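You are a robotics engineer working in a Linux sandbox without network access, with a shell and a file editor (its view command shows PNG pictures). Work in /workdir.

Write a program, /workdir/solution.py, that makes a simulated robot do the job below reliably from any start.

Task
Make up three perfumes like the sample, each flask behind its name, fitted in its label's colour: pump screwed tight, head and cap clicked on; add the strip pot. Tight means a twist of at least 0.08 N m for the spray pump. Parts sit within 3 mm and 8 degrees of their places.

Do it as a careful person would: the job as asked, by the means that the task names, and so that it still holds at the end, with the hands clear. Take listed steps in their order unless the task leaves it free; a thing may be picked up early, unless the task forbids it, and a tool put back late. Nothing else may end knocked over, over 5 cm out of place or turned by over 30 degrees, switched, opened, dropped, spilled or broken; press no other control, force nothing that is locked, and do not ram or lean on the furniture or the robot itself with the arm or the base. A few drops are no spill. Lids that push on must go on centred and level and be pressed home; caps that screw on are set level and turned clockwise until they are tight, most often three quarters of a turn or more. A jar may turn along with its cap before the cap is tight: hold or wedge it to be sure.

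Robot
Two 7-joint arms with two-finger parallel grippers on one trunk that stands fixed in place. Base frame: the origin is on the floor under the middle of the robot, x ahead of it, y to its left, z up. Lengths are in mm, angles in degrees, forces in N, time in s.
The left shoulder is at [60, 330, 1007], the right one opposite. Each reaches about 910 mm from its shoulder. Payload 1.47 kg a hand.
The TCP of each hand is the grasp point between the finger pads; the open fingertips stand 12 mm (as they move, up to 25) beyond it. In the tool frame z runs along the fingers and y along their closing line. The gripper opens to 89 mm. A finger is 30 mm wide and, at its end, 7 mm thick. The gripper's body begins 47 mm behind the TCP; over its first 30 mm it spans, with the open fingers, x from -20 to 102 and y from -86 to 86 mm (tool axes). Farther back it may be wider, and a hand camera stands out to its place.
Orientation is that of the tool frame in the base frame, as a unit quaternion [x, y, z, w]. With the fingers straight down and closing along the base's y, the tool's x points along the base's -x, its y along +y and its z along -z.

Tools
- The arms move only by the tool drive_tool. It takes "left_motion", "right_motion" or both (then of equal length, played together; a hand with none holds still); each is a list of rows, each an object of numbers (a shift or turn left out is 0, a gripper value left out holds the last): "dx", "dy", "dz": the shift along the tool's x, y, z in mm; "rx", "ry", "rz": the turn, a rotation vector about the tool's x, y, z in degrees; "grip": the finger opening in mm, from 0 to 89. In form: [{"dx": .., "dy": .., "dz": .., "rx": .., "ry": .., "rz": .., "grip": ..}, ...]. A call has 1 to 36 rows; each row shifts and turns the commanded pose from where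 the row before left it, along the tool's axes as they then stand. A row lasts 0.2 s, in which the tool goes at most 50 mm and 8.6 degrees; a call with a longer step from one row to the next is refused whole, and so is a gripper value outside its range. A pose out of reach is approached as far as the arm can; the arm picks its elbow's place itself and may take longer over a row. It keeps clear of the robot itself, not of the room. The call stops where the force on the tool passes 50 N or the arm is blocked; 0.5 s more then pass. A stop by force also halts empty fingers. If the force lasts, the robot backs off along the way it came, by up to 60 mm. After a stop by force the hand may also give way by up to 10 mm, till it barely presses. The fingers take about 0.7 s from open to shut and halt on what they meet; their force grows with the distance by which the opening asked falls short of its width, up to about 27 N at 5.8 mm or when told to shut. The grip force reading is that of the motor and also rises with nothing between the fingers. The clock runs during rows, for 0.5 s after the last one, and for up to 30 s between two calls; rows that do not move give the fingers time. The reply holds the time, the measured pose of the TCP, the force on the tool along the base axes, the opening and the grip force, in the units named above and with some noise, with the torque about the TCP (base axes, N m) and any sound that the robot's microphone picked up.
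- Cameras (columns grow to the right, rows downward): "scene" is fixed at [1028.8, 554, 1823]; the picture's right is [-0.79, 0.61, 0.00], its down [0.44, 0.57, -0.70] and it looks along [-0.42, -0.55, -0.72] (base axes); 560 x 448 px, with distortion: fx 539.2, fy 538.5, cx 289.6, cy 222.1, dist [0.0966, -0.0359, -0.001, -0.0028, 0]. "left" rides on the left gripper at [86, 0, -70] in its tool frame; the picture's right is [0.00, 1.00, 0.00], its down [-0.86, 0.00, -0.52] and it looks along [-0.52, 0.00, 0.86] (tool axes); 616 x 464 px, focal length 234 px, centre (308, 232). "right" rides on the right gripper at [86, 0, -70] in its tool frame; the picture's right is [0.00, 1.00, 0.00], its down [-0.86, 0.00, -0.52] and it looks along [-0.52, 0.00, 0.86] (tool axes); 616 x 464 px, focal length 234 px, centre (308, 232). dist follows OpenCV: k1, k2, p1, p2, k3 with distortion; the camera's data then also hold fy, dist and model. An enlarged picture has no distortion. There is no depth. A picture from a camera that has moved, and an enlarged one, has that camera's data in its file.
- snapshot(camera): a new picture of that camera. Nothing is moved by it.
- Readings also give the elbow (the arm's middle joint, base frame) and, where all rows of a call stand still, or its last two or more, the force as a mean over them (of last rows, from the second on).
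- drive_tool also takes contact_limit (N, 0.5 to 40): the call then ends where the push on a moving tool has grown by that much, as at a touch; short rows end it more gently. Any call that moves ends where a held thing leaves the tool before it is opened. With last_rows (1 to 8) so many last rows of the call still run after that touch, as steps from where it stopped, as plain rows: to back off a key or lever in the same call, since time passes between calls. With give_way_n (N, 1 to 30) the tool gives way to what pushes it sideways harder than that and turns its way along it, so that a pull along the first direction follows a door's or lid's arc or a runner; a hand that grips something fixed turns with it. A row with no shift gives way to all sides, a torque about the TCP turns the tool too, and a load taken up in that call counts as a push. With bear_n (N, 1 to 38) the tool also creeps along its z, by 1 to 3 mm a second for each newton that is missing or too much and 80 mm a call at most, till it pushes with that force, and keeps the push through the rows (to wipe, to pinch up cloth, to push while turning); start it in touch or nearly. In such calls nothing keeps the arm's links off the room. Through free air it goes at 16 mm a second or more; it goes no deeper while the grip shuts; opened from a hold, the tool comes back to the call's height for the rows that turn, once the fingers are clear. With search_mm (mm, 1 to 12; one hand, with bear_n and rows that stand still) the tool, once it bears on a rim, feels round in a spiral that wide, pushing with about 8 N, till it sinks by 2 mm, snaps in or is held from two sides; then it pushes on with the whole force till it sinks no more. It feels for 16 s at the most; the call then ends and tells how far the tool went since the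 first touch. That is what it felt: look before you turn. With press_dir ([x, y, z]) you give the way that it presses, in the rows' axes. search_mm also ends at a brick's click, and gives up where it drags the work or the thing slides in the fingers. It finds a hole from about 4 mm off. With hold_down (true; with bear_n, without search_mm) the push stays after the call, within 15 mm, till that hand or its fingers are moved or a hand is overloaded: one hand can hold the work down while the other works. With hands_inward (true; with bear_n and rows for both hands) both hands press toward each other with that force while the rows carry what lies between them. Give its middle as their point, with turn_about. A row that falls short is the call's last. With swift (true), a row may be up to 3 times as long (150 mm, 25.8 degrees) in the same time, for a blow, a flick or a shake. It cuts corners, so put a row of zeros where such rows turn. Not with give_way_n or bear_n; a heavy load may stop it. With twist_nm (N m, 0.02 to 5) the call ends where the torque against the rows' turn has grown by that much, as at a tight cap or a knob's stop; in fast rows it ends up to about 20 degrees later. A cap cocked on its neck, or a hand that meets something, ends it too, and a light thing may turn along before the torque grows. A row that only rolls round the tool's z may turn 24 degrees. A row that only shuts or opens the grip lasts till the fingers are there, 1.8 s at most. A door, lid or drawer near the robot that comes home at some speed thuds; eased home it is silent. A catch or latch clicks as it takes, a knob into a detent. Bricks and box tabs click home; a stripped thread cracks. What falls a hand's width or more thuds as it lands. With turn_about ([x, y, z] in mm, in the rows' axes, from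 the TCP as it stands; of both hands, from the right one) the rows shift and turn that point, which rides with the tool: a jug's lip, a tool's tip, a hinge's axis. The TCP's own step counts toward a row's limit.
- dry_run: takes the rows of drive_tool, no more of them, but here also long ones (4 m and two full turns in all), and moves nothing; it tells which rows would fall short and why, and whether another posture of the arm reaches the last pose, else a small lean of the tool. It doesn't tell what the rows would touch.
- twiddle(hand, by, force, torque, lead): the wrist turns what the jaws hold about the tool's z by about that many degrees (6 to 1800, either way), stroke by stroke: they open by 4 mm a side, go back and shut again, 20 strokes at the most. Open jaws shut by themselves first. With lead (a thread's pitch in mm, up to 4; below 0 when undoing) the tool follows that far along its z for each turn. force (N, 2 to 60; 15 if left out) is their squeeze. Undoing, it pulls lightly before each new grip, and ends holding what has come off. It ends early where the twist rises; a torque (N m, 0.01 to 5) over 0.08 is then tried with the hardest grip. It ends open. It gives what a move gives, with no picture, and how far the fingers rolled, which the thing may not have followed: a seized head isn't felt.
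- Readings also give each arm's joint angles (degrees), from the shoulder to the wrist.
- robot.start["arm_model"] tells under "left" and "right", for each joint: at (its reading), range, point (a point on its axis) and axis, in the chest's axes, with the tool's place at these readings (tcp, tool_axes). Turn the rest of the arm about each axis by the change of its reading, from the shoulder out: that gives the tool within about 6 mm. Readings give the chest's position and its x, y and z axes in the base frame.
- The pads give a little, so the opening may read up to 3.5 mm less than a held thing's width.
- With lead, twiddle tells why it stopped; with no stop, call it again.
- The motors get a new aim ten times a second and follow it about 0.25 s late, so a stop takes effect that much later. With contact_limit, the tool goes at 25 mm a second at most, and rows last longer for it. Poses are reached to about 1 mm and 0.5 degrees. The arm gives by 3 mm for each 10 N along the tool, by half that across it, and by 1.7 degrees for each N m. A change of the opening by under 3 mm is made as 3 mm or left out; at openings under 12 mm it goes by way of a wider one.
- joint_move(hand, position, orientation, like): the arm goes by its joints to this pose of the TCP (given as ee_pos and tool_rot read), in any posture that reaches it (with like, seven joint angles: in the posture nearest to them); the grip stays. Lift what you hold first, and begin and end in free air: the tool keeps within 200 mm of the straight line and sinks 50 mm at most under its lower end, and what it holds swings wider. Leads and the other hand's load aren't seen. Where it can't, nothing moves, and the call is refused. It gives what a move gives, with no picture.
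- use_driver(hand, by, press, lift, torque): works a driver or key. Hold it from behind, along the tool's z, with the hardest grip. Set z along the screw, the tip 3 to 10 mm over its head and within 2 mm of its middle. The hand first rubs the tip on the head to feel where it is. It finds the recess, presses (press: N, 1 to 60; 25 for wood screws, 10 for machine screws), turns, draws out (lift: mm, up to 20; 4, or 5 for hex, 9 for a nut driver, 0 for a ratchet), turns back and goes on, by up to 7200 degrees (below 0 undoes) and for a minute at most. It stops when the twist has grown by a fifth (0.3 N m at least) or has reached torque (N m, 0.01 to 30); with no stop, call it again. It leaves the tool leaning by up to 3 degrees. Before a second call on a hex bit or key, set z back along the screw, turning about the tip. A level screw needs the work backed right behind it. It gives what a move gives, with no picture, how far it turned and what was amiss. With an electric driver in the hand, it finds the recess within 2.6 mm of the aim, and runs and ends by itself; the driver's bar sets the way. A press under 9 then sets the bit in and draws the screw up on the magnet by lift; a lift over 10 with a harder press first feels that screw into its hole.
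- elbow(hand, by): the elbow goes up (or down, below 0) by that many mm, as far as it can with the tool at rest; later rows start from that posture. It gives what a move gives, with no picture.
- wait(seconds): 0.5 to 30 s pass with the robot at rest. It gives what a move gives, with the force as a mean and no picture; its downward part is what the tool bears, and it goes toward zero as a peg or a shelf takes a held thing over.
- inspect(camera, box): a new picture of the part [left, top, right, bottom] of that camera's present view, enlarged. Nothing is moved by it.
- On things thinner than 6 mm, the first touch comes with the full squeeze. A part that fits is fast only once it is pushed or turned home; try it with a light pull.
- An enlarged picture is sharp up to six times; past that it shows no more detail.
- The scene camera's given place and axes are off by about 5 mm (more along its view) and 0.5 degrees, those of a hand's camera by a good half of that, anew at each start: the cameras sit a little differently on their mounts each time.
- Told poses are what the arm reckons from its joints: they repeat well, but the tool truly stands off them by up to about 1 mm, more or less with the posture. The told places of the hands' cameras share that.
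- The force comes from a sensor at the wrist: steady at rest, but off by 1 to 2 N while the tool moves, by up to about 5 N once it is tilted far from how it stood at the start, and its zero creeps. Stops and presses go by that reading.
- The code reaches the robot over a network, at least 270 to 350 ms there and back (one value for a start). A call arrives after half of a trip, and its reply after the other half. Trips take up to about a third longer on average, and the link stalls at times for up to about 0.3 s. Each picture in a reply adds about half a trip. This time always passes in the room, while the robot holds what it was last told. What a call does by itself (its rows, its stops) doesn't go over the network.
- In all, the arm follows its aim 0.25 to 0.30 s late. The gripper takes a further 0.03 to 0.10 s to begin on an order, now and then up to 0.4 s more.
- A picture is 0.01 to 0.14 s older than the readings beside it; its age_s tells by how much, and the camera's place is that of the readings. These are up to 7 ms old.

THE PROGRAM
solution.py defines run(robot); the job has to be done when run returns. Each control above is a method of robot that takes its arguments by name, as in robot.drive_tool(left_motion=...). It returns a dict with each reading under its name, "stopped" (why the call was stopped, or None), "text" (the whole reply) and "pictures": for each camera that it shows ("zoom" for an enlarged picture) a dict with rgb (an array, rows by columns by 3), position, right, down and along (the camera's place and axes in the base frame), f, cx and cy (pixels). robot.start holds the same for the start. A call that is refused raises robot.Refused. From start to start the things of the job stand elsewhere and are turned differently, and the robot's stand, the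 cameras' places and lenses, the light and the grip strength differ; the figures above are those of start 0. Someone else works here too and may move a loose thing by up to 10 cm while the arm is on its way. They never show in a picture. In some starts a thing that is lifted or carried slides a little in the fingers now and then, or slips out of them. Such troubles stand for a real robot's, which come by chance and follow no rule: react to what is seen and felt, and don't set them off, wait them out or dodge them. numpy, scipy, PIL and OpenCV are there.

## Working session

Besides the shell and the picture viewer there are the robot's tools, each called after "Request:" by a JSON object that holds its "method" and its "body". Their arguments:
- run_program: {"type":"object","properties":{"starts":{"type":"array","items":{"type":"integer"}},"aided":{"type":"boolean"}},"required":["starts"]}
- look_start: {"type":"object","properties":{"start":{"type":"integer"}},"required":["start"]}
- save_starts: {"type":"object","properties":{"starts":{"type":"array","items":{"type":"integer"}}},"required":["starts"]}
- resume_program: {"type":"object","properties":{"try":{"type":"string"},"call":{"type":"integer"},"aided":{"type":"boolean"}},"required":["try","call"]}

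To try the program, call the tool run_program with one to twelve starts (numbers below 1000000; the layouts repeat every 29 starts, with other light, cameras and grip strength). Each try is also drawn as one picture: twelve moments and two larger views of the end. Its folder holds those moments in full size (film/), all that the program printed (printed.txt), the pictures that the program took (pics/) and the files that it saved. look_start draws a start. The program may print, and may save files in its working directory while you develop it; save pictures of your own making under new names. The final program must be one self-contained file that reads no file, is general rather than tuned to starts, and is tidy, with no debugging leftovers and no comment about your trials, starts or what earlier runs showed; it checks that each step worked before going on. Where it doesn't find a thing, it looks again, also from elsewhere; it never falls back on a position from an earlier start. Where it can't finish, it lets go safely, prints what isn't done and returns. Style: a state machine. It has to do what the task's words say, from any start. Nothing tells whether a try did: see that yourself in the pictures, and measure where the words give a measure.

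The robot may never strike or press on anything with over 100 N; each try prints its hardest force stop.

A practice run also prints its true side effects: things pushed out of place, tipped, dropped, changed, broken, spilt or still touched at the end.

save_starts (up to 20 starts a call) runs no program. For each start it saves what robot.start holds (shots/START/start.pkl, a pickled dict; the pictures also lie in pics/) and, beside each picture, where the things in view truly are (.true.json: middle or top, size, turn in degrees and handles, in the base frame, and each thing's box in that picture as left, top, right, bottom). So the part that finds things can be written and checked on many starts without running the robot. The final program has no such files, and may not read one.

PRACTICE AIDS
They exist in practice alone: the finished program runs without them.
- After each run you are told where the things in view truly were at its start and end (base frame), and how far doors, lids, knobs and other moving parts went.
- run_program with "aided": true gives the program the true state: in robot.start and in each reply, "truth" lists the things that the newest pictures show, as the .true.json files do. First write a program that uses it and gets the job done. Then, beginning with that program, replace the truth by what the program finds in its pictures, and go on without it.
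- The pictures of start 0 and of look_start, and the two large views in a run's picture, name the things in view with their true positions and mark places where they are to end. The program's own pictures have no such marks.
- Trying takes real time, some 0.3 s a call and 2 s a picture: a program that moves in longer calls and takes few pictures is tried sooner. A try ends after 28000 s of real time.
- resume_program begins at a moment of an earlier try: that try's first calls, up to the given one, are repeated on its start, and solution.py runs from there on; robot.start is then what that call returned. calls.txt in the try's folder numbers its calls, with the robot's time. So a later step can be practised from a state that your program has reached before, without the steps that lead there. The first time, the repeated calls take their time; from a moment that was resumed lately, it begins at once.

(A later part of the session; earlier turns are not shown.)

```bash
cd /workdir/dev; cat p4_things.py p5_site.py
```

```text
# ---------------------------------------------------------------- the parts

@dataclass
class Piece:
    """A convex piece of a part. Its paint is "own" for the part's colour, or None if hard to see."""
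    paint: str
    radius: float
    corners: np.ndarray


def turned(paint, *profile):
    """A round piece from the (height, radius) points of its profile."""
    rings = [circle(Z * z, radius, 28 if radius > 5 else 10)[0] for z, radius in profile]
    return Piece(paint, max(radius for _, radius in profile), np.vstack(rings))


def rounded_block(half, radius):
    ball = unit(np.array([p for p in itertools.product((-1, 0, 1), repeat=3) if any(p)], float))
    inner = corners_of([radius - half, half - radius])
    corners = [c + radius * b for c in inner for b in ball if (b * c >= 0).all()]
    return Piece("own", half.min(), np.array(corners))


@dataclass
class Shape:
    """A kind of part, about the middle of the body that it is held by, with z along its axis."""
    half: np.ndarray
    pieces: list
    round: bool = True

    @cached_property
    def corners(self):
        return np.vstack([piece.corners for piece in self.pieces])


SHAPES = {
    "flask": Shape(vec(13, 19, 26), [rounded_block(vec(13, 19, 26), 3.0),
                                     turned(None, (26, 7.4), (37, 7.4))], round=False),
    "pump": Shape(vec(10.7, 10.7, 7), [turned("own", (-7, 10.7), (6.3, 10.7), (7, 10)),
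                                       turned("own", (7, 6), (10.3, 5.8)),
                                       turned("white", (10.3, 2), (17, 2)),
                                       turned("white", (-7, 3.8), (-13, 3.8), (-17, 1.5)),
                                       turned("white", (-17, 1.5), (-50, 1.5))]),
    "head": Shape(vec(6.9, 6.9, 6), [turned("own", (-6, 6.9), (5.3, 6.9), (6, 6.2))]),
    "cap": Shape(vec(14.4, 14.4, 18), [turned("own", (-18, 14.4), (16.8, 14.4), (18, 13.2))]),
    "pot": Shape(vec(15, 15, 25), [turned("own", (-25, 14), (-24, 15), (25, 15)),
                                   turned("white", (25, 6.8), (58, 7.8))]),
    "sample": Shape(vec(13, 19, 26), [rounded_block(vec(13, 19, 26), 3.0),
                                      turned(None, (26, 14.4), (63, 14.4))], round=False)}
LYING = rot(Y * 90)


@dataclass(eq=False)
class Part:
    kind: str
    paint: str
    name: str
    pose: Pose = None
    hints: list = field(default_factory=list)
    decoys: list = field(default_factory=list)

    @property
    def shape(self):
        return SHAPES[self.kind]

    @property
    def standing(self):
        return abs(self.pose.R[2, 2]) > 0.7

    def paint_of(self, piece):
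        return self.paint if piece.paint == "own" else piece.paint

    def mirrors(self, pose):
        """Glossy sides that stand upright mirror the ground; then only the top face is distinct."""
        return self.paint in ("black", "gold") and abs(pose.R[2, 2]) > 0.9

    def outline(self, view, pose, spacing, top_only=False):
        """For each piece, the points and tangents (own frame) of its outline against the background."""
        hulls = []
        for piece in self.shape.pieces:
            corners = piece.corners
            if top_only and piece.paint == "own":
                rise = corners[:, 2] * np.sign(pose.R[2, 2])
                corners = corners[rise > rise.max() - 1.5]
            pixels = view.project(pose(corners))
            order = cv2.convexHull(pixels.astype(np.float32), clockwise=True, returnPoints=False)[:, 0]
            order = np.append(order, order[0])
            hulls.append((piece, corners[order], pixels[order]))
        scale, outlines = view.scale(pose.p), []
        for piece, ring, pixels in hulls:
            run = np.r_[0, np.cumsum(np.linalg.norm(np.diff(pixels, axis=0), axis=1))]
            marks = np.arange(0.5 * spacing * scale, run[-1], spacing * scale)
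            side = np.searchsorted(run, marks) - 1
            tangents = ring[side + 1] - ring[side]
            points = ring[side] + tangents * ((marks - run[side]) / (run[side + 1] - run[side]))[:, None]
            spots, bare = view.project(pose(points)), np.ones(len(points), bool)
            for other, _, polygon in hulls:
                behind = top_only and other.corners[:, 2].max() < piece.corners[:, 2].min()
                if other is not piece and not behind:
                    normals = unit(np.diff(polygon, axis=0))[:, ::-1] * [-1, 1]
                    bare &= (spots @ normals.T - (polygon[:-1] * normals).sum(1)).max(1) > 0.8 * scale
            if piece.paint and bare.any():
                outlines.append((piece, points[bare], unit(tangents[bare])))
        return outlines

    def in_sight(self, view, pose):
        """The share of the part's body that nothing known hides."""
        points = pose(self.shape.pieces[0].corners)
        return view.shows(view.project(points), points[:, 2] + 2).mean()

    def likeness(self, views, pose, shifts=np.zeros((1, 3)), slack=1.0):
        """How well the pictures show this part at the pose, from 0 to 1, for each shift of it."""
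        spacing = self.shape.half[0] / 5 * max(1.0, slack / 1.5)
        views = [view for view in views if view.lookup(view.free, view.project(pose.p + shifts)).any()]
        scores = []
        for top_only in {False, self.mirrors(pose)}:
            sums = {"own": np.zeros((2, len(shifts))), "white": np.zeros((2, len(shifts)))}
            for view in views:
                for piece, points, tangents in self.outline(view, pose, spacing, top_only):
                    merit, seen = self.support(view, piece, pose, points, tangents, shifts, slack)
                    sums[piece.paint] += np.array([(merit * seen).sum(1), seen.sum(1)]) * spacing
            (own, length), (white, white_length) = sums.values()
            scores.append(own / np.maximum(length, 5 * self.shape.half[0])
                          * (0.6 + 0.4 * (white + 30) / (white_length + 30)))
        return np.max(scores, 0)

    def support(self, view, piece, pose, points, tangents, shifts, slack):
        """For each shift and outline point: how like the piece's edge it looks, and if it is in sight."""
        scale = view.scale(pose.p)
        pixels, normals = view.across(pose(points), tangents @ pose.R.T)
        pixels = pixels + (view.project(pose.p + shifts) - view.project(pose.p))[:, None]
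        gap, radius = max(slack * scale, 2.0), piece.radius * scale
        depths = (-0.8 * radius, -0.45 * radius, -min(gap, radius), gap, gap + 2.5 * scale)
        probes = np.stack([pixels + normals * depth for depth in depths])
        paint = view.lookup(view.paints[self.paint_of(piece)], probes)
        inside, outside = 0.65 * paint[:3].max(0) + 0.35 * paint[:3].mean(0), paint[3:].mean(0)
        tones = view.lookup(view.tones, probes[2:4])
        step = np.linalg.norm((tones[0] - tones[1]) * TONE_WEIGHTS, axis=2)
        edge = np.minimum(np.maximum(step / 0.15, 1.3 * (paint[2] - paint[3])), 1)
        if self.paint == "pink":
            # The pot may lie on a cloth of a deeper pink, and its white strips on the white table.
            paler = np.clip((tones[1, ..., 0] - tones[0, ..., 0]) / 0.035, 0, 1)
            edge, outside = np.maximum(edge, paler), outside * (1 - paler) * (piece.paint == "own")
        merit = np.sqrt(inside) * (0.1 + 0.9 * edge) * (1 - 0.8 * outside)
        return merit, view.shows(probes[3], pose(points)[:, 2] + shifts[:, 2:] + 2)

    def fitted(self, views, pose, spread, reaches, axes=np.eye(3)):
        """The pose nearby at which the part's outline lies on the pictures' edges."""
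        def edges_of(view, at):
            outline = self.outline(view, at, self.shape.half[0] / 9, self.mirrors(at))
            return [(self.paint_of(piece), points, tangents) for piece, points, tangents in outline]
        return fit_edges(views, pose, edges_of, spread, reaches, axes)

    def base_likeness(self, views, pose, end):
        """How much an end looks like the lower one, where 0.3 is in doubt.

        The lower end of a head or a cap is hollow and looks uneven; that of a flask has no neck.
        """
        half = self.shape.half
        if self.kind == "flask":
            neck = pose(circle(Z * end * (half[2] + 6), 3)[0])
            return 1 - np.mean([view.lookup(view.paints[self.paint], view.project(neck)) for view in views])
        facing = [end * unit(view.camera.p - pose(Z * end * half[2])) @ pose.R[:, 2] for view in views]
        if max(facing) < 0.25:
            return 0.3
        view = views[np.argmax(facing)]
        rings = np.vstack([circle(Z * end * half[2], share * half[0])[0] for share in (0.1, 0.3, 0.5, 0.72)])
        return view.lookup(view.tones, view.project(pose(rings)))[:, 2].std()

    def right_way_round(self, views, pose):
        """The pose, or the same end for end, as the pictures show it."""
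        if self.kind in ("head", "cap") or self.kind == "flask" and abs(pose.R[2, 2]) < 0.7:
            top, bottom = (self.base_likeness(views, pose, end) for end in (1, -1))
            note("ends", self, top, bottom)
            if top > bottom:
                return pose @ Pose(np.zeros(3), rot(X * 180))
        return pose

# ---------------------------------------------------------------- the work place

class Site:
    """What stands where: the board with its rack, the stand, and the parts."""

    def __init__(self, stand, board):
        self.stand, self.board, self.parts = stand, board, []
        self.corner = np.round(board.p[:2]) - (450, 750)
        self.tops = [frame(corners_of([(*(-vec(*size) / 2), 0), (*(vec(*size) / 2), 0)])[::2] + centre)
                     for frame, centre, size in ((board, 0, BOARD_SIZE), (board, PLINTH, PLINTH_SIZE),
                                                 (stand, 0, STAND_SIZE), (board, RACK, RACK_SIZE))]
        self.ground = np.full((900, 1500), TABLE_Z, np.float32)
        for top in self.tops:
            self.build(self.ground, top)
        self.clutter = np.full_like(self.ground, TABLE_Z)

    def note_clutter(self, views):
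        """Takes all beside and behind the board for tall, unless the views show bare table there."""
        points = plan_points(Pose(vec(*self.corner, TABLE_Z)), *(np.arange(0, n, 3.0) for n in self.ground.shape))
        bare = np.max([view.lookup(view.paints["white"] * view.free, view.project(points)) for view in views], 0) > 0.6
        local = self.board.inverse()(points)
        beside = (local[..., 0] > BOARD_SIZE[0] / 2 + 8) | (abs(local[..., 1]) > BOARD_SIZE[1] / 2 + 8)
        unknown = beside & ~bare & (local[..., 0] > -BOARD_SIZE[0] / 2)
        unknown = cv2.morphologyEx(unknown.astype(np.uint8), cv2.MORPH_OPEN, np.ones((3, 3)))
        unknown = cv2.resize(cv2.dilate(unknown, np.ones((7, 7))), self.ground.shape[::-1], interpolation=cv2.INTER_NEAREST)
        self.clutter = np.float32(TABLE_Z) + np.float32(110) * unknown

    def build(self, heights, corners):
        """Raises a height map to the top of a convex body."""
        cells = corners[:, :2] - self.corner
        low = np.clip(np.floor(cells.min(0)).astype(int) - 1, 0, np.array(heights.shape) - 2)
        high = np.maximum(np.ceil(cells.max(0)).astype(int) + 2, low + 1)
        window = heights[low[0]:high[0], low[1]:high[1]]
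        body = np.zeros_like(window)
        fill_hull(body, (cells - low)[:, ::-1], corners[:, 2].max())
        np.maximum(window, body, out=window)

    def height(self, heights, points):
        """A height map's values under the points."""
        i = np.clip((points[..., 0] - (self.corner[0] - 0.5)).astype(np.int32), 0, heights.shape[0] - 1)
        j = np.clip((points[..., 1] - (self.corner[1] - 0.5)).astype(np.int32), 0, heights.shape[1] - 1)
        return heights[i, j]

    # -- finding parts

    def stances(self, part):
        """The ways that a part can rest: its axes, its middle's height, and the turn that repeats it."""
        half = part.shape.half
        if not part.shape.round:
            return [(np.eye(3), half[2], 180), (LYING, half[0], 180), (rot(X * 90), half[1], 180)]
        return [(np.eye(3), half[2], 1), (LYING, half[0], 180 if part.kind in ("head", "cap") else 360)]

    def candidates(self, part, views):
        """Rough poses (with their likeness) on and around the board, best first."""
        radius, found = part.shape.half[0], []
        step = max(2.0, radius / 4.5)
        grid = plan_points(self.board.shifted(-BOARD_Z * Z), np.arange(-160, 260, step), np.arange(-470, 470, step))
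        ground = self.height(self.ground, grid)
        for axes, lift, period in self.stances(part):
            points = grid + Z * (ground + lift)[..., None]
            pixels = [view.project(points) for view in views]
            seen = np.array([view.shows(p, points[..., 2] + 8) for view, p in zip(views, pixels)])
            paint = np.array([cv2.blur(view.lookup(view.paints[part.paint], p), (7, 7)) for view, p in zip(views, pixels)])
            likely = (np.minimum(paint, 0.5) * seen).sum(0) > 0.3 * np.maximum(seen.sum(0), 1)
            if part.kind == "pump":
                likely &= (ground > RACK_Z - 5) == (period == 1)
            points = points[likely]
            tiles = np.unique(np.floor(points[:, :2] / 45), axis=0, return_inverse=True)[1].ravel()
            for tile in range(tiles.max(initial=-1) + 1):
                spots = points[tiles == tile]
                middle = spots.mean(0)
                poses = [Pose(middle, rot(Z * yaw) @ axes) for yaw in range(0, period, 15)]
                scores = np.array([part.likeness(views, pose, spots - middle, 2.5) for pose in poses])
                k, n = np.unravel_index(scores.argmax(), scores.shape)
                found.append((scores[k, n], Pose(spots[n], poses[k].R)))
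        return sorted(found, key=lambda item: -item[0])

    def settle(self, part, views, pose):
        """The exact pose and likeness of a part that rests near this pose."""
        if abs(pose.R[2, 2]) < 0.7 or not part.shape.round:
            shifts = plan_points(Pose(np.zeros(3)), *[np.arange(-4.5, 5, 1.5)] * 2).reshape(-1, 3)
            poses = [Pose(pose.p, rot(Z * yaw) @ pose.R) for yaw in range(-16, 17, 4)]
            scores = np.array([part.likeness(views, p, shifts, 1.5) for p in poses])
            k, n = np.unravel_index(scores.argmax(), scores.shape)
            pose = poses[k].shifted(shifts[n])
        pose = part.fitted(views, pose, vec(8, 8, 0.2, 0.2, 0.2, 10), (3, 2, 1))
        return part.likeness(views, pose)[0], pose

    def astray(self, point):
        """How unlikely a place is for a part, by its distance from the board."""
        outside = abs(self.board.inverse()(point)[:2]) - vec(*BOARD_SIZE) / 2
        return np.clip(outside.max() / 300, 0, 0.25)

    def search(self, parts, views):
        """Looks for these parts; each gets its best place that no other has, or None."""
        for view in views:
            view.hide_behind(self.tops)
        offers = []
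        for part in parts:
            rough = [(score, pose) for score, pose in self.candidates(part, views)
                     if all(np.linalg.norm(pose.p - decoy) > 12 for decoy in part.decoys)]
            poses = [pose for score, pose in rough[:6] if score > 0.7 * rough[0][0]]
            offers += [(*self.settle(part, views, pose), part) for pose in part.hints + poses]
            part.pose = None
        for score, pose, part in sorted(offers, key=lambda offer: self.astray(offer[1].p) - offer[0]):
            taken = any(np.linalg.norm(other.pose.p - pose.p) < 0.8 * (other.shape.half[0] + part.shape.half[0])
                        for other in self.parts if other.pose and (other.paint != part.paint or not other.hints))
            if score > 0.5 and not taken and part.pose is None:
                part.pose = pose
        for part in parts:
            if part.pose is None:
                part.decoys = []
        note("offers", [(part.name, round(score, 2), pose.p.round().tolist(), round(pose.R[2, 2], 1), pose is part.pose) for score, pose, part in offers])
```

```bash
cd /workdir/dev; cat p6_plan.py
```

```text
# ---------------------------------------------------------------- planning

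FINGER_PLAY = 4.0


@dataclass
class Grasps:
    """Ways to hold a part with the same tool axes (in the part's frame): TCP places and their costs."""
    R: np.ndarray
    width: float
    places: np.ndarray
    costs: np.ndarray


@lru_cache(maxsize=None)
def grasps_of(kind):
    """All the ways to hold a kind of part."""
    shape, ways = SHAPES[kind], []
    half = shape.half
    for turn, width in [(0, 2 * half[1])] + [(90, 2 * half[0])] * (not shape.round):
        tip = fingertip(width)
        middles = np.array([(x, 0, tip - depth) for x in range(-15, 16, 3) for depth in range(-15, 28, 2)])
        for lean in range(-170, 181, 10):
            R = rot(Z * turn) @ tool_axes(0, lean)
            line = middles[:, None] + np.linspace(-half[2], half[2], 21)[:, None] * R[2]
            on_pad = (abs(line[..., 0]) < 13.5) & (line[..., 2] < tip - 1.5) & (line[..., 2] > tip - 36)
            share = on_pad.mean(1) * half[2] / min(half[2], 11.0)
            offset = np.hypot(middles[:, 0], middles[:, 2] - (tip - 8))
            good = (share > 0.5) & (middles[:, 2] + (shape.corners @ R)[:, 2].min() > -27)
            costs = 5 * np.maximum(1 - share, 0) + 0.04 * abs(middles[:, 0]) + 0.03 * offset + 0.02 * (38 - width) * (turn > 0)
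            if good.any():
                ways.append(Grasps(R, width, -middles[good] @ R.T, costs[good]))
    if kind in ("pump", "cap"):
        # A lying one can also be pinched by its ends; a pump above its tube and stem.
        width, middle, short = (17.3, 1.65, 4.4) if kind == "pump" else (2 * half[2], 0.0, -5.0)
        across = np.arange(-12.0, 13, 3)
        places = np.c_[0 * across - fingertip(width) - short, across, 0 * across + middle]
        for side in (1, -1):
            ways.append(Grasps(np.array([side * Y, side * Z, X]).T, width, places, 4 + 0.1 * abs(across)))
    return ways


class Room:
    """Height maps of all that a hand has to keep clear of, leaving out one part."""

    def __init__(self, site, without=None):
        self.site = site
        self.heights = site.ground.copy()
        for part in site.parts:
            if part is not without and part.pose is not None:
                for piece in part.shape.pieces:
                    site.build(self.heights, part.pose(piece.corners))
        self.tight = cv2.dilate(self.heights, cv2.getStructuringElement(cv2.MORPH_ELLIPSE, (5, 5))) + 1.4
        self.wide = cv2.dilate(self.heights, cv2.getStructuringElement(cv2.MORPH_ELLIPSE, (17, 17))) + 4.0
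        self.wary = np.maximum(self.wide, site.clutter)

    def depth(self, heights, places, points):
        """For each place of the TCP, how deep the points about it lie under a map."""
        points = points[points[:, 2] + places[:, 2].min() < TABLE_Z + 130]
        spots = places.astype(np.float32)[:, None] + points
        return (self.site.height(heights, spots) - spots[..., 2]).max(1, initial=-100)

    def risk(self, places, R, opening):
        """For each place of the TCP, a cost of the hand's nearness to things; inf where it hits one."""
        fingers, rest = (points @ R.T.astype(np.float32) for points in hand_points(round(opening)))
        risk = np.where(self.depth(self.tight, places, fingers) > 0, np.inf, 0.0)
        free = np.isfinite(risk)
        if free.any():
            places = places[free]
            risk[free] = (np.where(self.depth(self.wide, places, rest) > 0, np.inf, 0.0)
                          + np.clip(self.depth(self.wide, places, fingers), 0, 7) * 0.3
                          + np.clip(self.depth(self.wary, places, rest) + 12, 0, 70) * 0.08)
        return risk

    def level(self, poses, opening, load):
        """The lowest height of the TCP at which hand and load pass over everything in these poses."""
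        points = np.vstack([*hand_points(round(opening)), load])
        return max(pose.p[2] + self.depth(self.wary, pose.p[None], points @ pose.R.T)[0] for pose in poses) + 10


@dataclass
class Plan:
    """How an arm takes a part from one pose to another; the poses are the part's."""
    cost: float
    arm: Arm
    grasp: Pose
    width: float
    start: Pose
    goal: Pose
    final: bool

    @property
    def opening(self):
        return self.width + 2 * FINGER_PLAY


def best_first(options):
    """Of (cost, option) pairs, the options that can be done, the cheapest first."""
    return [option for cost, option in sorted(options, key=lambda pair: pair[0]) if np.isfinite(cost)]


def equivalents(part, pose):
    """The poses that look the same as this one."""
    if not part.shape.round:
        spins = (0, 180)
    elif abs(pose.R[2, 2]) > 0.7:
        spins = range(0, 360, 15)
    else:
        level = math.degrees(math.atan2(-pose.R[2, 1], -pose.R[2, 0]))
        spins = [level + side + roll for side in (0, 180) for roll in (0, -12, 12, -24, 24)]
    return [pose @ upright(np.zeros(3), spin) for spin in spins]


def access(room, arm, part, pose, ways, lean_cost=0.4):
    """For each set of grasps, the cost of each at this pose and the equivalent pose that gives it."""
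    poses, result = equivalents(part, pose), []
    turns = np.array([p.R for p in poses])
    for grasps in ways:
        Rs = turns @ grasps.R
        lean, slant = angle_between(Rs[..., 2], -Z), abs(Rs[:, 2, 1])
        places = pose.p + grasps.places @ turns.transpose(0, 2, 1)
        strain = np.max([arm.strain(places.mean(1) + Z * lift, Rs) for lift in (0, 80)], 0)
        base = strain + lean_cost * (lean / 30) ** 2 + 10 * slant
        base[(lean > 91) | (slant > 0.45)] = np.inf
        costs = np.full(places.shape[:2], np.inf)
        for k in np.argsort(base):
            if base[k] < min(20, costs.min() + 2):
                costs[k] = base[k] + room.risk(places[k], Rs[k], grasps.width + 2 * FINGER_PLAY)
        result.append((costs.min(0), [poses[k] for k in costs.argmin(0)]))
    return result


def combine(arm, ways, picks, puts, final):
    """The best plan for each set of grasps that serves at both ends."""
    plans = []
    for grasps, (pick_costs, starts), (put_costs, goals) in zip(ways, picks, puts):
        costs = grasps.costs + pick_costs + put_costs
        k = costs.argmin()
        if np.isfinite(costs[k]):
            plans.append(Plan(costs[k], arm, Pose(grasps.places[k], grasps.R), grasps.width, starts[k], goals[k], final))
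    return plans


def resting_places(room, part, near, count=3):
    """Poses in which the part can be put down for a while, with room for the hand around it."""
    site, half = room.site, part.shape.half
    flat = (room.heights < BOARD_Z + 1) & (site.clutter <= TABLE_Z)
    flat &= cv2.morphologyEx(site.ground, cv2.MORPH_GRADIENT, np.ones((3, 3))) == 0
    space = cv2.distanceTransform(flat.astype(np.uint8), cv2.DIST_L2, 3)
    spots = plan_points(site.board, np.arange(-65, 90, 10.0), np.arange(-420, 421, 10.0)).reshape(-1, 3)
    low, high = part.shape.corners[:, 2].min(), part.shape.corners[:, 2].max()
    clear = site.height(space, spots) - math.hypot((high - low) / 2, half[0])
    merit = np.where(clear > 3, np.minimum(clear, 35) - 0.04 * np.linalg.norm(spots - near, axis=1) - 0.06 * spots[:, 0], -np.inf)
    merit -= 12 * (site.height(site.ground, spots) < BOARD_Z - 1)
    poses = []
    for _ in range(count):
        if np.isfinite(merit.max()):
            spot = vec(*spots[merit.argmax(), :2], site.height(site.ground, spots[merit.argmax()]))
            merit[np.linalg.norm(spots - spot, axis=1) < 110] = -np.inf
            if part.kind != "pump":
                poses += [upright(spot + Z * half[2], yaw) for yaw in ((0,) if part.shape.round else (0, 45, 90, 135))]
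            if part.kind != "flask":
                lying = [Pose(spot + Z * half[0], rot(Z * yaw) @ LYING) for yaw in range(0, 360, 30)]
                poses += [pose.shifted(-pose.R[:, 2] * (high + low) / 2) for pose in lying]
    if part.kind == "pump":
        holes = site.board(RACK + RACK_HOLES)
        poses += [upright(hole + Z * half[2]) for hole in holes if site.height(room.wide, hole) < RACK_Z + 6]
    return poses


def plan_moves(room, arms, part, target):
    """Plans that bring the part to the target, at once or by way of a resting place; best first."""
    ways = grasps_of(part.kind)
    lean_cost = {"head": 1.5, "cap": 0.8}.get(part.kind, 0.4)
    picks = {arm: access(room, arm, part, part.pose, ways) for arm in arms}
    puts = {arm: access(room, arm, part, target, ways, lean_cost) for arm in arms}
    plans = [plan for arm in arms for plan in combine(arm, ways, picks[arm], puts[arm], True)]
    if min([plan.cost for plan in plans], default=np.inf) > 11:
        for rest in resting_places(room, part, (part.pose.p + target.p) / 2):
            there = {arm: access(room, arm, part, rest, ways) for arm in arms}
            onward = [plan.cost for arm in arms for plan in combine(arm, ways, there[arm], puts[arm], True)]
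            first = [plan for arm in arms for plan in combine(arm, ways, picks[arm], there[arm], False)]
            if onward and first:
                plans.append(min(first, key=lambda plan: plan.cost))
                plans[-1].cost += min(onward) + 1
    return sorted(plans, key=lambda plan: plan.cost)


def plan_aside(room, arms, part, away_from):
    """Plans that move the part to a resting place away from a point; best first."""
    ways, plans = grasps_of(part.kind), []
    picks = {arm: access(room, arm, part, part.pose, ways) for arm in arms}
    for rest in resting_places(room, part, part.pose.p, 4):
        if np.linalg.norm(rest.p - away_from) > 90 and (rest.R[2, 2] > 0.7 or not part.standing):
            plans += [plan for arm in arms for plan in combine(arm, ways, picks[arm], access(room, arm, part, rest, ways), False)]
    return sorted(plans, key=lambda plan: plan.cost)


def plan_rest(room, arm, part, held, width):
    """Poses of the hand that put down the part that it holds; best first."""
    grasp = held.inverse()
    ways = [Grasps(grasp.R, width, grasp.p[None], np.zeros(1))]
    options = [access(room, arm, part, rest, ways)[0] for rest in resting_places(room, part, arm.pose.p, 4)]
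    return best_first([(costs[0], poses[0] @ grasp) for costs, poses in options])


def around(room, arm, point, hand, opening):
    """A pose of the hand turned clockwise about the vertical through a point, by steps of 15, with costs."""
    poses = [upright(point, -spin) @ hand for spin in range(0, 360, 15)]
    costs = [max(arm.strain(p.p, p.R), arm.strain(p.p + 40 * Z, p.R)) + room.risk(p.p[None], p.R, opening)[0] for p in poses]
    return poses, np.array(costs)


def plan_stroke(room, arms, pump):
    """The arm, its first pose and the sweep of a clockwise stroke about the pump's axis; best first."""
    options, width = [], 2 * pump.shape.half[0]
    for arm, lean in itertools.product(arms, (0, 8, 16, 24, 32)):
        R = tool_axes(0, lean)
        corner = R @ vec(-15.5 if lean else 0, 0, fingertip(width))
        tip = R @ vec(-lean / 5, 0, fingertip(width) - 8)
        place = vec(-tip[0], 0, -corner[2] - pump.shape.half[2] + 2.2)
        poses, costs = around(room, arm, pump.pose.p, Pose(place, R), width + 2 * FINGER_PLAY)
        for first, steps in itertools.product(range(24), (4, 6, 8, 10)):
            options.append((np.roll(costs, -first)[:steps + 1].max() + lean / 8 - steps / 5, (arm, poses[first], 15 * steps)))
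    return best_first(options)


def plan_push(room, arms, top):
    """The arm and the pose in which its shut fingertips touch a level face; best first."""
    options = []
    for arm, lean in itertools.product(arms, (0, 8, 16, 24, 32)):
        R = tool_axes(0, lean)
        poses, costs = around(room, arm, top, Pose(-R @ vec(-13 if lean else 0, 0, fingertip(0)), R), 0)
        options += [(cost + lean / 8 + arm.aim.turn_to(pose) / 180, (arm, pose)) for cost, pose in zip(costs, poses)]
    return best_first(options)


def plan_look(room, arm, point, sight, distance=225.0):
    """TCP poses that show the point from about the direction of sight; best first."""
    inward = unit((arm.shoulder - point) * (1, 1, 0))
    options = []
    for yaw, lean in itertools.product(range(-90, 91, 30), range(0, 51, 10)):
        R = tool_axes(heading(-inward) + yaw, lean)
        for give in (0, 0.2, 0.4, 0.7):
            direction = unit(sight + give * inward)
            right, down, along = -direction @ R @ CAMERA.R
            if abs(right) < 0.7 * along and -0.75 * along < down < 0.1 * along:
                pose = Pose(point + distance * direction - R @ CAMERA.p, R)
                cost = arm.strain(pose.p, R) + 8 * give + 3 * (1 - along) + arm.aim.turn_to(pose) / 90
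                ray = point + np.arange(6, 100, 3.0)[:, None] * direction
                cost += 5 * np.any(room.site.height(room.tight, ray) > ray[:, 2])
                options.append((cost + room.risk(pose.p[None], R, arm.opening)[0], pose))
    return best_first(options)
```

```bash
cd /workdir/dev; sed -n 1,290p p7_job.py
```

```text
# ---------------------------------------------------------------- the job

COLOURS = ("gold", "black", "red")
GLASSES = ("yellow glass", "blue glass", "pink glass")
# The height of a part's middle over the stand: when it is set on, and when it is home.
HEIGHTS = {"flask": (12, 12), "pump": (51.3, 45.3), "head": (67.5, 62), "cap": (69, 57), "pot": (11, 11)}
THREAD_PITCH, TIGHT_TWIST = 2.0, 0.15
TOUCH, PRESS_IN_GRIP, PRESS_FROM_TOP = 4.0, 13.0, 38.0
MAX_TRIES = 10


class State(Enum):
    SURVEY = auto()
    SCAN = auto()
    CHOOSE = auto()
    LOOK = auto()
    PLAN = auto()
    PICK = auto()
    CARRY = auto()
    SET = auto()
    RELEASE = auto()
    SCREW = auto()
    PUSH = auto()
    CHECK = auto()
    RECOVER = auto()
    INSPECT = auto()
    FINISH = auto()
    END = auto()


@dataclass(eq=False)
class Step:
    """Bringing one part home. It is set on at entry, ends at seat, and builds on the step before."""
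    part: Part
    entry: Pose
    seat: Pose
    before: "Step" = None
    tries: int = 0
    turned: float = 0.0
    fast: bool = False
    done: bool = False

    @property
    def rank(self):
        return list(HEIGHTS).index(self.part.kind)

    @property
    def clicks(self):
        return self.part.kind in ("head", "cap")

    @property
    def ready(self):
        return not self.done and self.tries < MAX_TRIES and (self.before is None or self.before.done)

    @property
    def placed(self):
        """Whether the part is at its place, home or not."""
        if self.part.pose is None:
            return False
        off = self.part.pose.p - self.seat.p
        return np.hypot(*off[:2]) < 4 and -3 < off[2] < self.entry.p[2] - self.seat.p[2] + 3 and self.part.pose.R[2, 2] > 0.98

    def finishing(self):
        """The state that follows when the part is at its place."""
        if self.fast or self.part.kind in ("flask", "pot"):
            return State.CHECK
        return State.PUSH if self.clicks else State.SCREW


def read_colours(views, things):
    """Gives each of three things, as lists of faces (points, normal), another of the three colours."""
    shares = np.zeros((3, 3))
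    for row, faces in zip(shares, things):
        for view, (points, normal) in itertools.product(views, faces):
            facing = max(unit(view.camera.p - points.mean(0)) @ normal - 0.15, 0)
            row += [facing * view.lookup(view.paints[colour], view.project(points)).mean() for colour in COLOURS]
        row /= row.sum() + 1e-6
    note("colours", shares.ravel())
    order = max(itertools.permutations(range(3)), key=lambda order: shares[range(3), order].sum())
    return [COLOURS[k] for k in order]


def label_faces(flask):
    points = np.array([(13, y, z) for y in range(-12, 13, 3) for z in range(-12, 13, 3)], float)
    return [(flask.pose(points * (side, 1, 1)), side * flask.pose.R[:, 0]) for side in (1, -1) if flask.pose]


def plate_faces(stand, pocket):
    return [(stand(rectangle(vec(PLATE_X, pocket[1], 0), vec(*PLATE_SIZE) - 4)[0]), Z)]


def raised(pose, level):
    return pose.shifted(Z * max(level - pose.p[2], 0))


class Hands:
    """Both arms at the site. One works at a time, while the other is out of the way."""

    def __init__(self, robot):
        self.robot, self.readings = robot, dict(robot.start)
        self.arms = [Arm(robot, name, self.readings) for name in SHOULDERS]
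        self.site = self.arm = self.part = self.held = None
        self.scans = 0

    # -- moving about

    def load(self):
        """The corners of the held part in the tool frame."""
        return np.zeros((0, 3)) if self.held is None else self.held(self.part.shape.corners)

    def hover(self, pose, opening):
        """The pose above this one at which the hand and its load are clear of everything."""
        return raised(pose, Room(self.site).level([pose], opening, self.load()))

    def way(self, room, start, goal, openings, load):
        """The corners of a way up, over everything and down to the goal."""
        path = [start] + self.arm.between(start, goal, 12)
        level = max(room.level(path, opening, load) for opening in openings)
        return [raised(start, level), raised(goal, level), goal]

    def travel(self, arm, goal, opening=None):
        """Takes the hand to the goal, if need be by way of a pose nearer the shoulder; tells if it can."""
        self.use(arm)
        ways = [[goal]]
        if self.site:
            middle = (arm.aim.p + goal.p) / 2
            inward = unit((arm.shoulder - middle) * (1, 1, 0))
            easy = Pose(vec(*(middle + 90 * inward)[:2], max(middle[2], 960)), tool_axes(heading(-inward), 0))
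            room, openings = Room(self.site), {arm.opening, arm.opening if opening is None else opening}
            direct, there, onward = (self.way(room, a, b, openings, self.load())
                                     for a, b in ((arm.aim, goal), (arm.aim, easy), (easy, goal)))
            ways = [direct, there + onward]
        for corners in ways:
            corners = [b for a, b in zip([arm.aim] + corners, corners) if not np.allclose(a.p, b.p) or a.turn_to(b) > 0.01]
            if not corners or arm.can_follow(corners):
                arm.go(*corners or [goal], opening=opening)
                return True
        return False

    def lift(self):
        """Raises the working hand straight up, clear of everything."""
        self.arm.go(self.hover(self.arm.aim, self.arm.opening), step=15)

    def park(self):
        arm = self.arm
        rest = Pose(vec(340, 470 * arm.side, 1080), tool_axes(0, 0))
        if np.linalg.norm(arm.aim.p - rest.p) > 20 and not self.travel(arm, rest):
            arm.swing_to(rest)

    def use(self, arm):
        """Makes this the working arm."""
        if self.arm not in (None, arm):
            self.park()
        self.arm = arm

    # -- looking

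    def close_up(self, part, pose):
        view = self.arm.look_at(pose.p, np.linalg.norm(part.shape.corners, axis=1).max() + 14)
        view.hide_behind(self.site.tops)
        return view

    def face(self, point, sight, without=None):
        """Brings a camera to where it sees the point from about that direction; tells if it can."""
        room = Room(self.site, without)
        for arm in sorted(self.arms, key=lambda arm: np.linalg.norm(arm.shoulder - point) - 60 * (arm is self.arm)):
            if any(self.travel(arm, pose) for pose in plan_look(room, arm, point, sight)[:4]):
                return True
        return False

    def stand_views(self, arm, stand):
        """Views of the stand from five sides."""
        point, views = stand.p + Y * 25 * arm.side, []
        for turn, distance in ((0, 200), (-45, 170), (45, 170), (-85 * arm.side, 190), (85 * arm.side, 190)):
            poses = [(share, viewpoint(point, distance, heading(point - arm.shoulder) + turn * share, lean, above))
                     for share in (1, 0.7) for lean in (20, 31, 40) for above in (12, 22)]
            options = best_first([(arm.strain(pose.p, pose.R) - 10 * share, pose) for share, pose in poses])
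            if any(self.travel(arm, pose, 30.0) for pose in options[:3]):
                views.append(arm.picture((308, 175), 1.33))
        return views

    def survey_views(self, arm, stand):
        """Views of this arm's half of the board, from other places each time."""
        views, shift = [], (self.scans > 1) * 45 * (rot(Z * 137.5 * self.scans) @ X)
        for x, y in ((-37, 130), (-37, 300), (-127, 230), (60, 215)):
            point = vec(*stand.p[:2], BOARD_Z) + (x, y * arm.side, 0) + shift
            if self.travel(arm, viewpoint(point, 300, 0, 31), OPEN):
                views.append(arm.picture((308, 145 + 50 * (x > 0)), 1.6))
        return views


class Job(Hands):
    """The state machine. Each state is a method that returns the next state."""

    def __init__(self, robot):
        super().__init__(robot)
        self.steps, self.views = [], []
        self.step = self.move = None
        self.inspections = 0

    def run(self):
        state = State.SURVEY
        while state is not State.END:
            try:
                state = getattr(self, state.name.lower())()
            except (Trouble, self.robot.Refused) as trouble:
                print(f"{state.name.lower()}: {trouble}")
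                state = State.FINISH if state is State.RECOVER else State.RECOVER

    # -- finding things

    def survey(self):
        """Finds the stand, the board and the parts, and calibrates the hands' cameras on the stand."""
        self.site, self.scans = None, self.scans + 1
        self.use(self.arms[1])
        stand = self.find_stand(self.arms[0])
        stands, views = [], []
        for arm in self.arms:
            close, wide = self.stand_views(arm, stand), self.survey_views(arm, stand)
            if len(close) < 2 or len(wide) < 2:
                raise Trouble(f"the {arm.name} camera does not get to the stand")
            arm.mount, seen, agreement = calibrate(close + wide, stand)
            note("calibrated", len(close), len(wide), agreement)
            if agreement < 0.35:
                raise Trouble("the pictures of the stand do not agree")
            arm.white = white_of(close + wide, seen)
            for view in wide:
                view.white = arm.white
                view.hide_behind([])
            stands.append(seen)
            views += wide
        stand = upright(np.mean([s.p for s in stands], 0), np.mean([heading(s.R[:, 0]) for s in stands]))
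        for arm, seen in zip(self.arms, stands):
            arm.bias = seen.p - stand.p
        self.site = Site(stand, find_board(views, stand))
        self.site.note_clutter(views)
        self.list_steps(views)
        return State.CHOOSE

    def find_stand(self, arm):
        for x, y in ((580, 100), (580, -50), (580, 250), (700, 100), (460, 100)):
            if self.travel(arm, viewpoint(vec(x, y, STAND_Z), 330, 0, 31)):
                stand = spot_stand(arm.picture((308, 232), 1.0))
                if stand:
                    return stand
        raise Trouble("the stand was not found")

    def list_steps(self, views):
        """Finds the parts, and matches flasks, name plates and fittings by their colour."""
        site = self.site
        flasks = [Part("flask", glass, f"{glass} flask") for glass in GLASSES]
        fittings = [Part(kind, colour, f"{colour} {kind}") for kind in ("pump", "head", "cap") for colour in COLOURS]
        pot = Part("pot", "pink", "strip pot")
        site.parts = [*flasks, *fittings, pot, Part("sample", "green glass", "sample")]
        site.search(site.parts, views)
        if sum(flask.pose is None for flask in flasks) > 1:
            raise Trouble("the flasks were not found")
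        pockets = dict(zip(read_colours(views, [plate_faces(site.stand, pocket) for pocket in POCKETS]), POCKETS))
        stacks = [(pockets[colour], [flask] + [part for part in fittings if part.paint == colour])
                  for flask, colour in zip(flasks, read_colours(views, [label_faces(flask) for flask in flasks]))]
        for pocket, parts in stacks + [(POT_POCKET, [pot])]:
            step = None
            for part in parts:
                step = Step(part, *(site.stand @ upright(pocket + Z * z) for z in HEIGHTS[part.kind]), before=step)
                self.steps.append(step)

    def scan(self):
        """Looks anew for all parts that are not at their places."""
        self.scans += 1
        views = []
        for arm in sorted(self.arms, key=lambda arm: arm is not self.arm):
            views += self.survey_views(arm, self.site.stand)
        self.site.search([step.part for step in self.steps if not step.placed], views)
        note("scan", [(s.part.name, s.part.pose and (s.part.pose.p.round().tolist(), s.part.standing)) for s in self.steps if not s.placed])
        return State.CHOOSE

    def choose(self):
        """Takes up the next step: flasks, pumps, heads, caps, and then the pot."""
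        ready = [step for step in self.steps if step.ready]
        if not ready:
            return State.INSPECT
        self.step = min(ready, key=lambda step: (step.rank, step.tries))
        self.step.tries += 1
        self.part = self.step.part
        return State.LOOK if self.part.pose else State.SCAN

    def look(self):
        """Takes a close look at the part: where exactly it is, and which way round."""
        part = self.part
```

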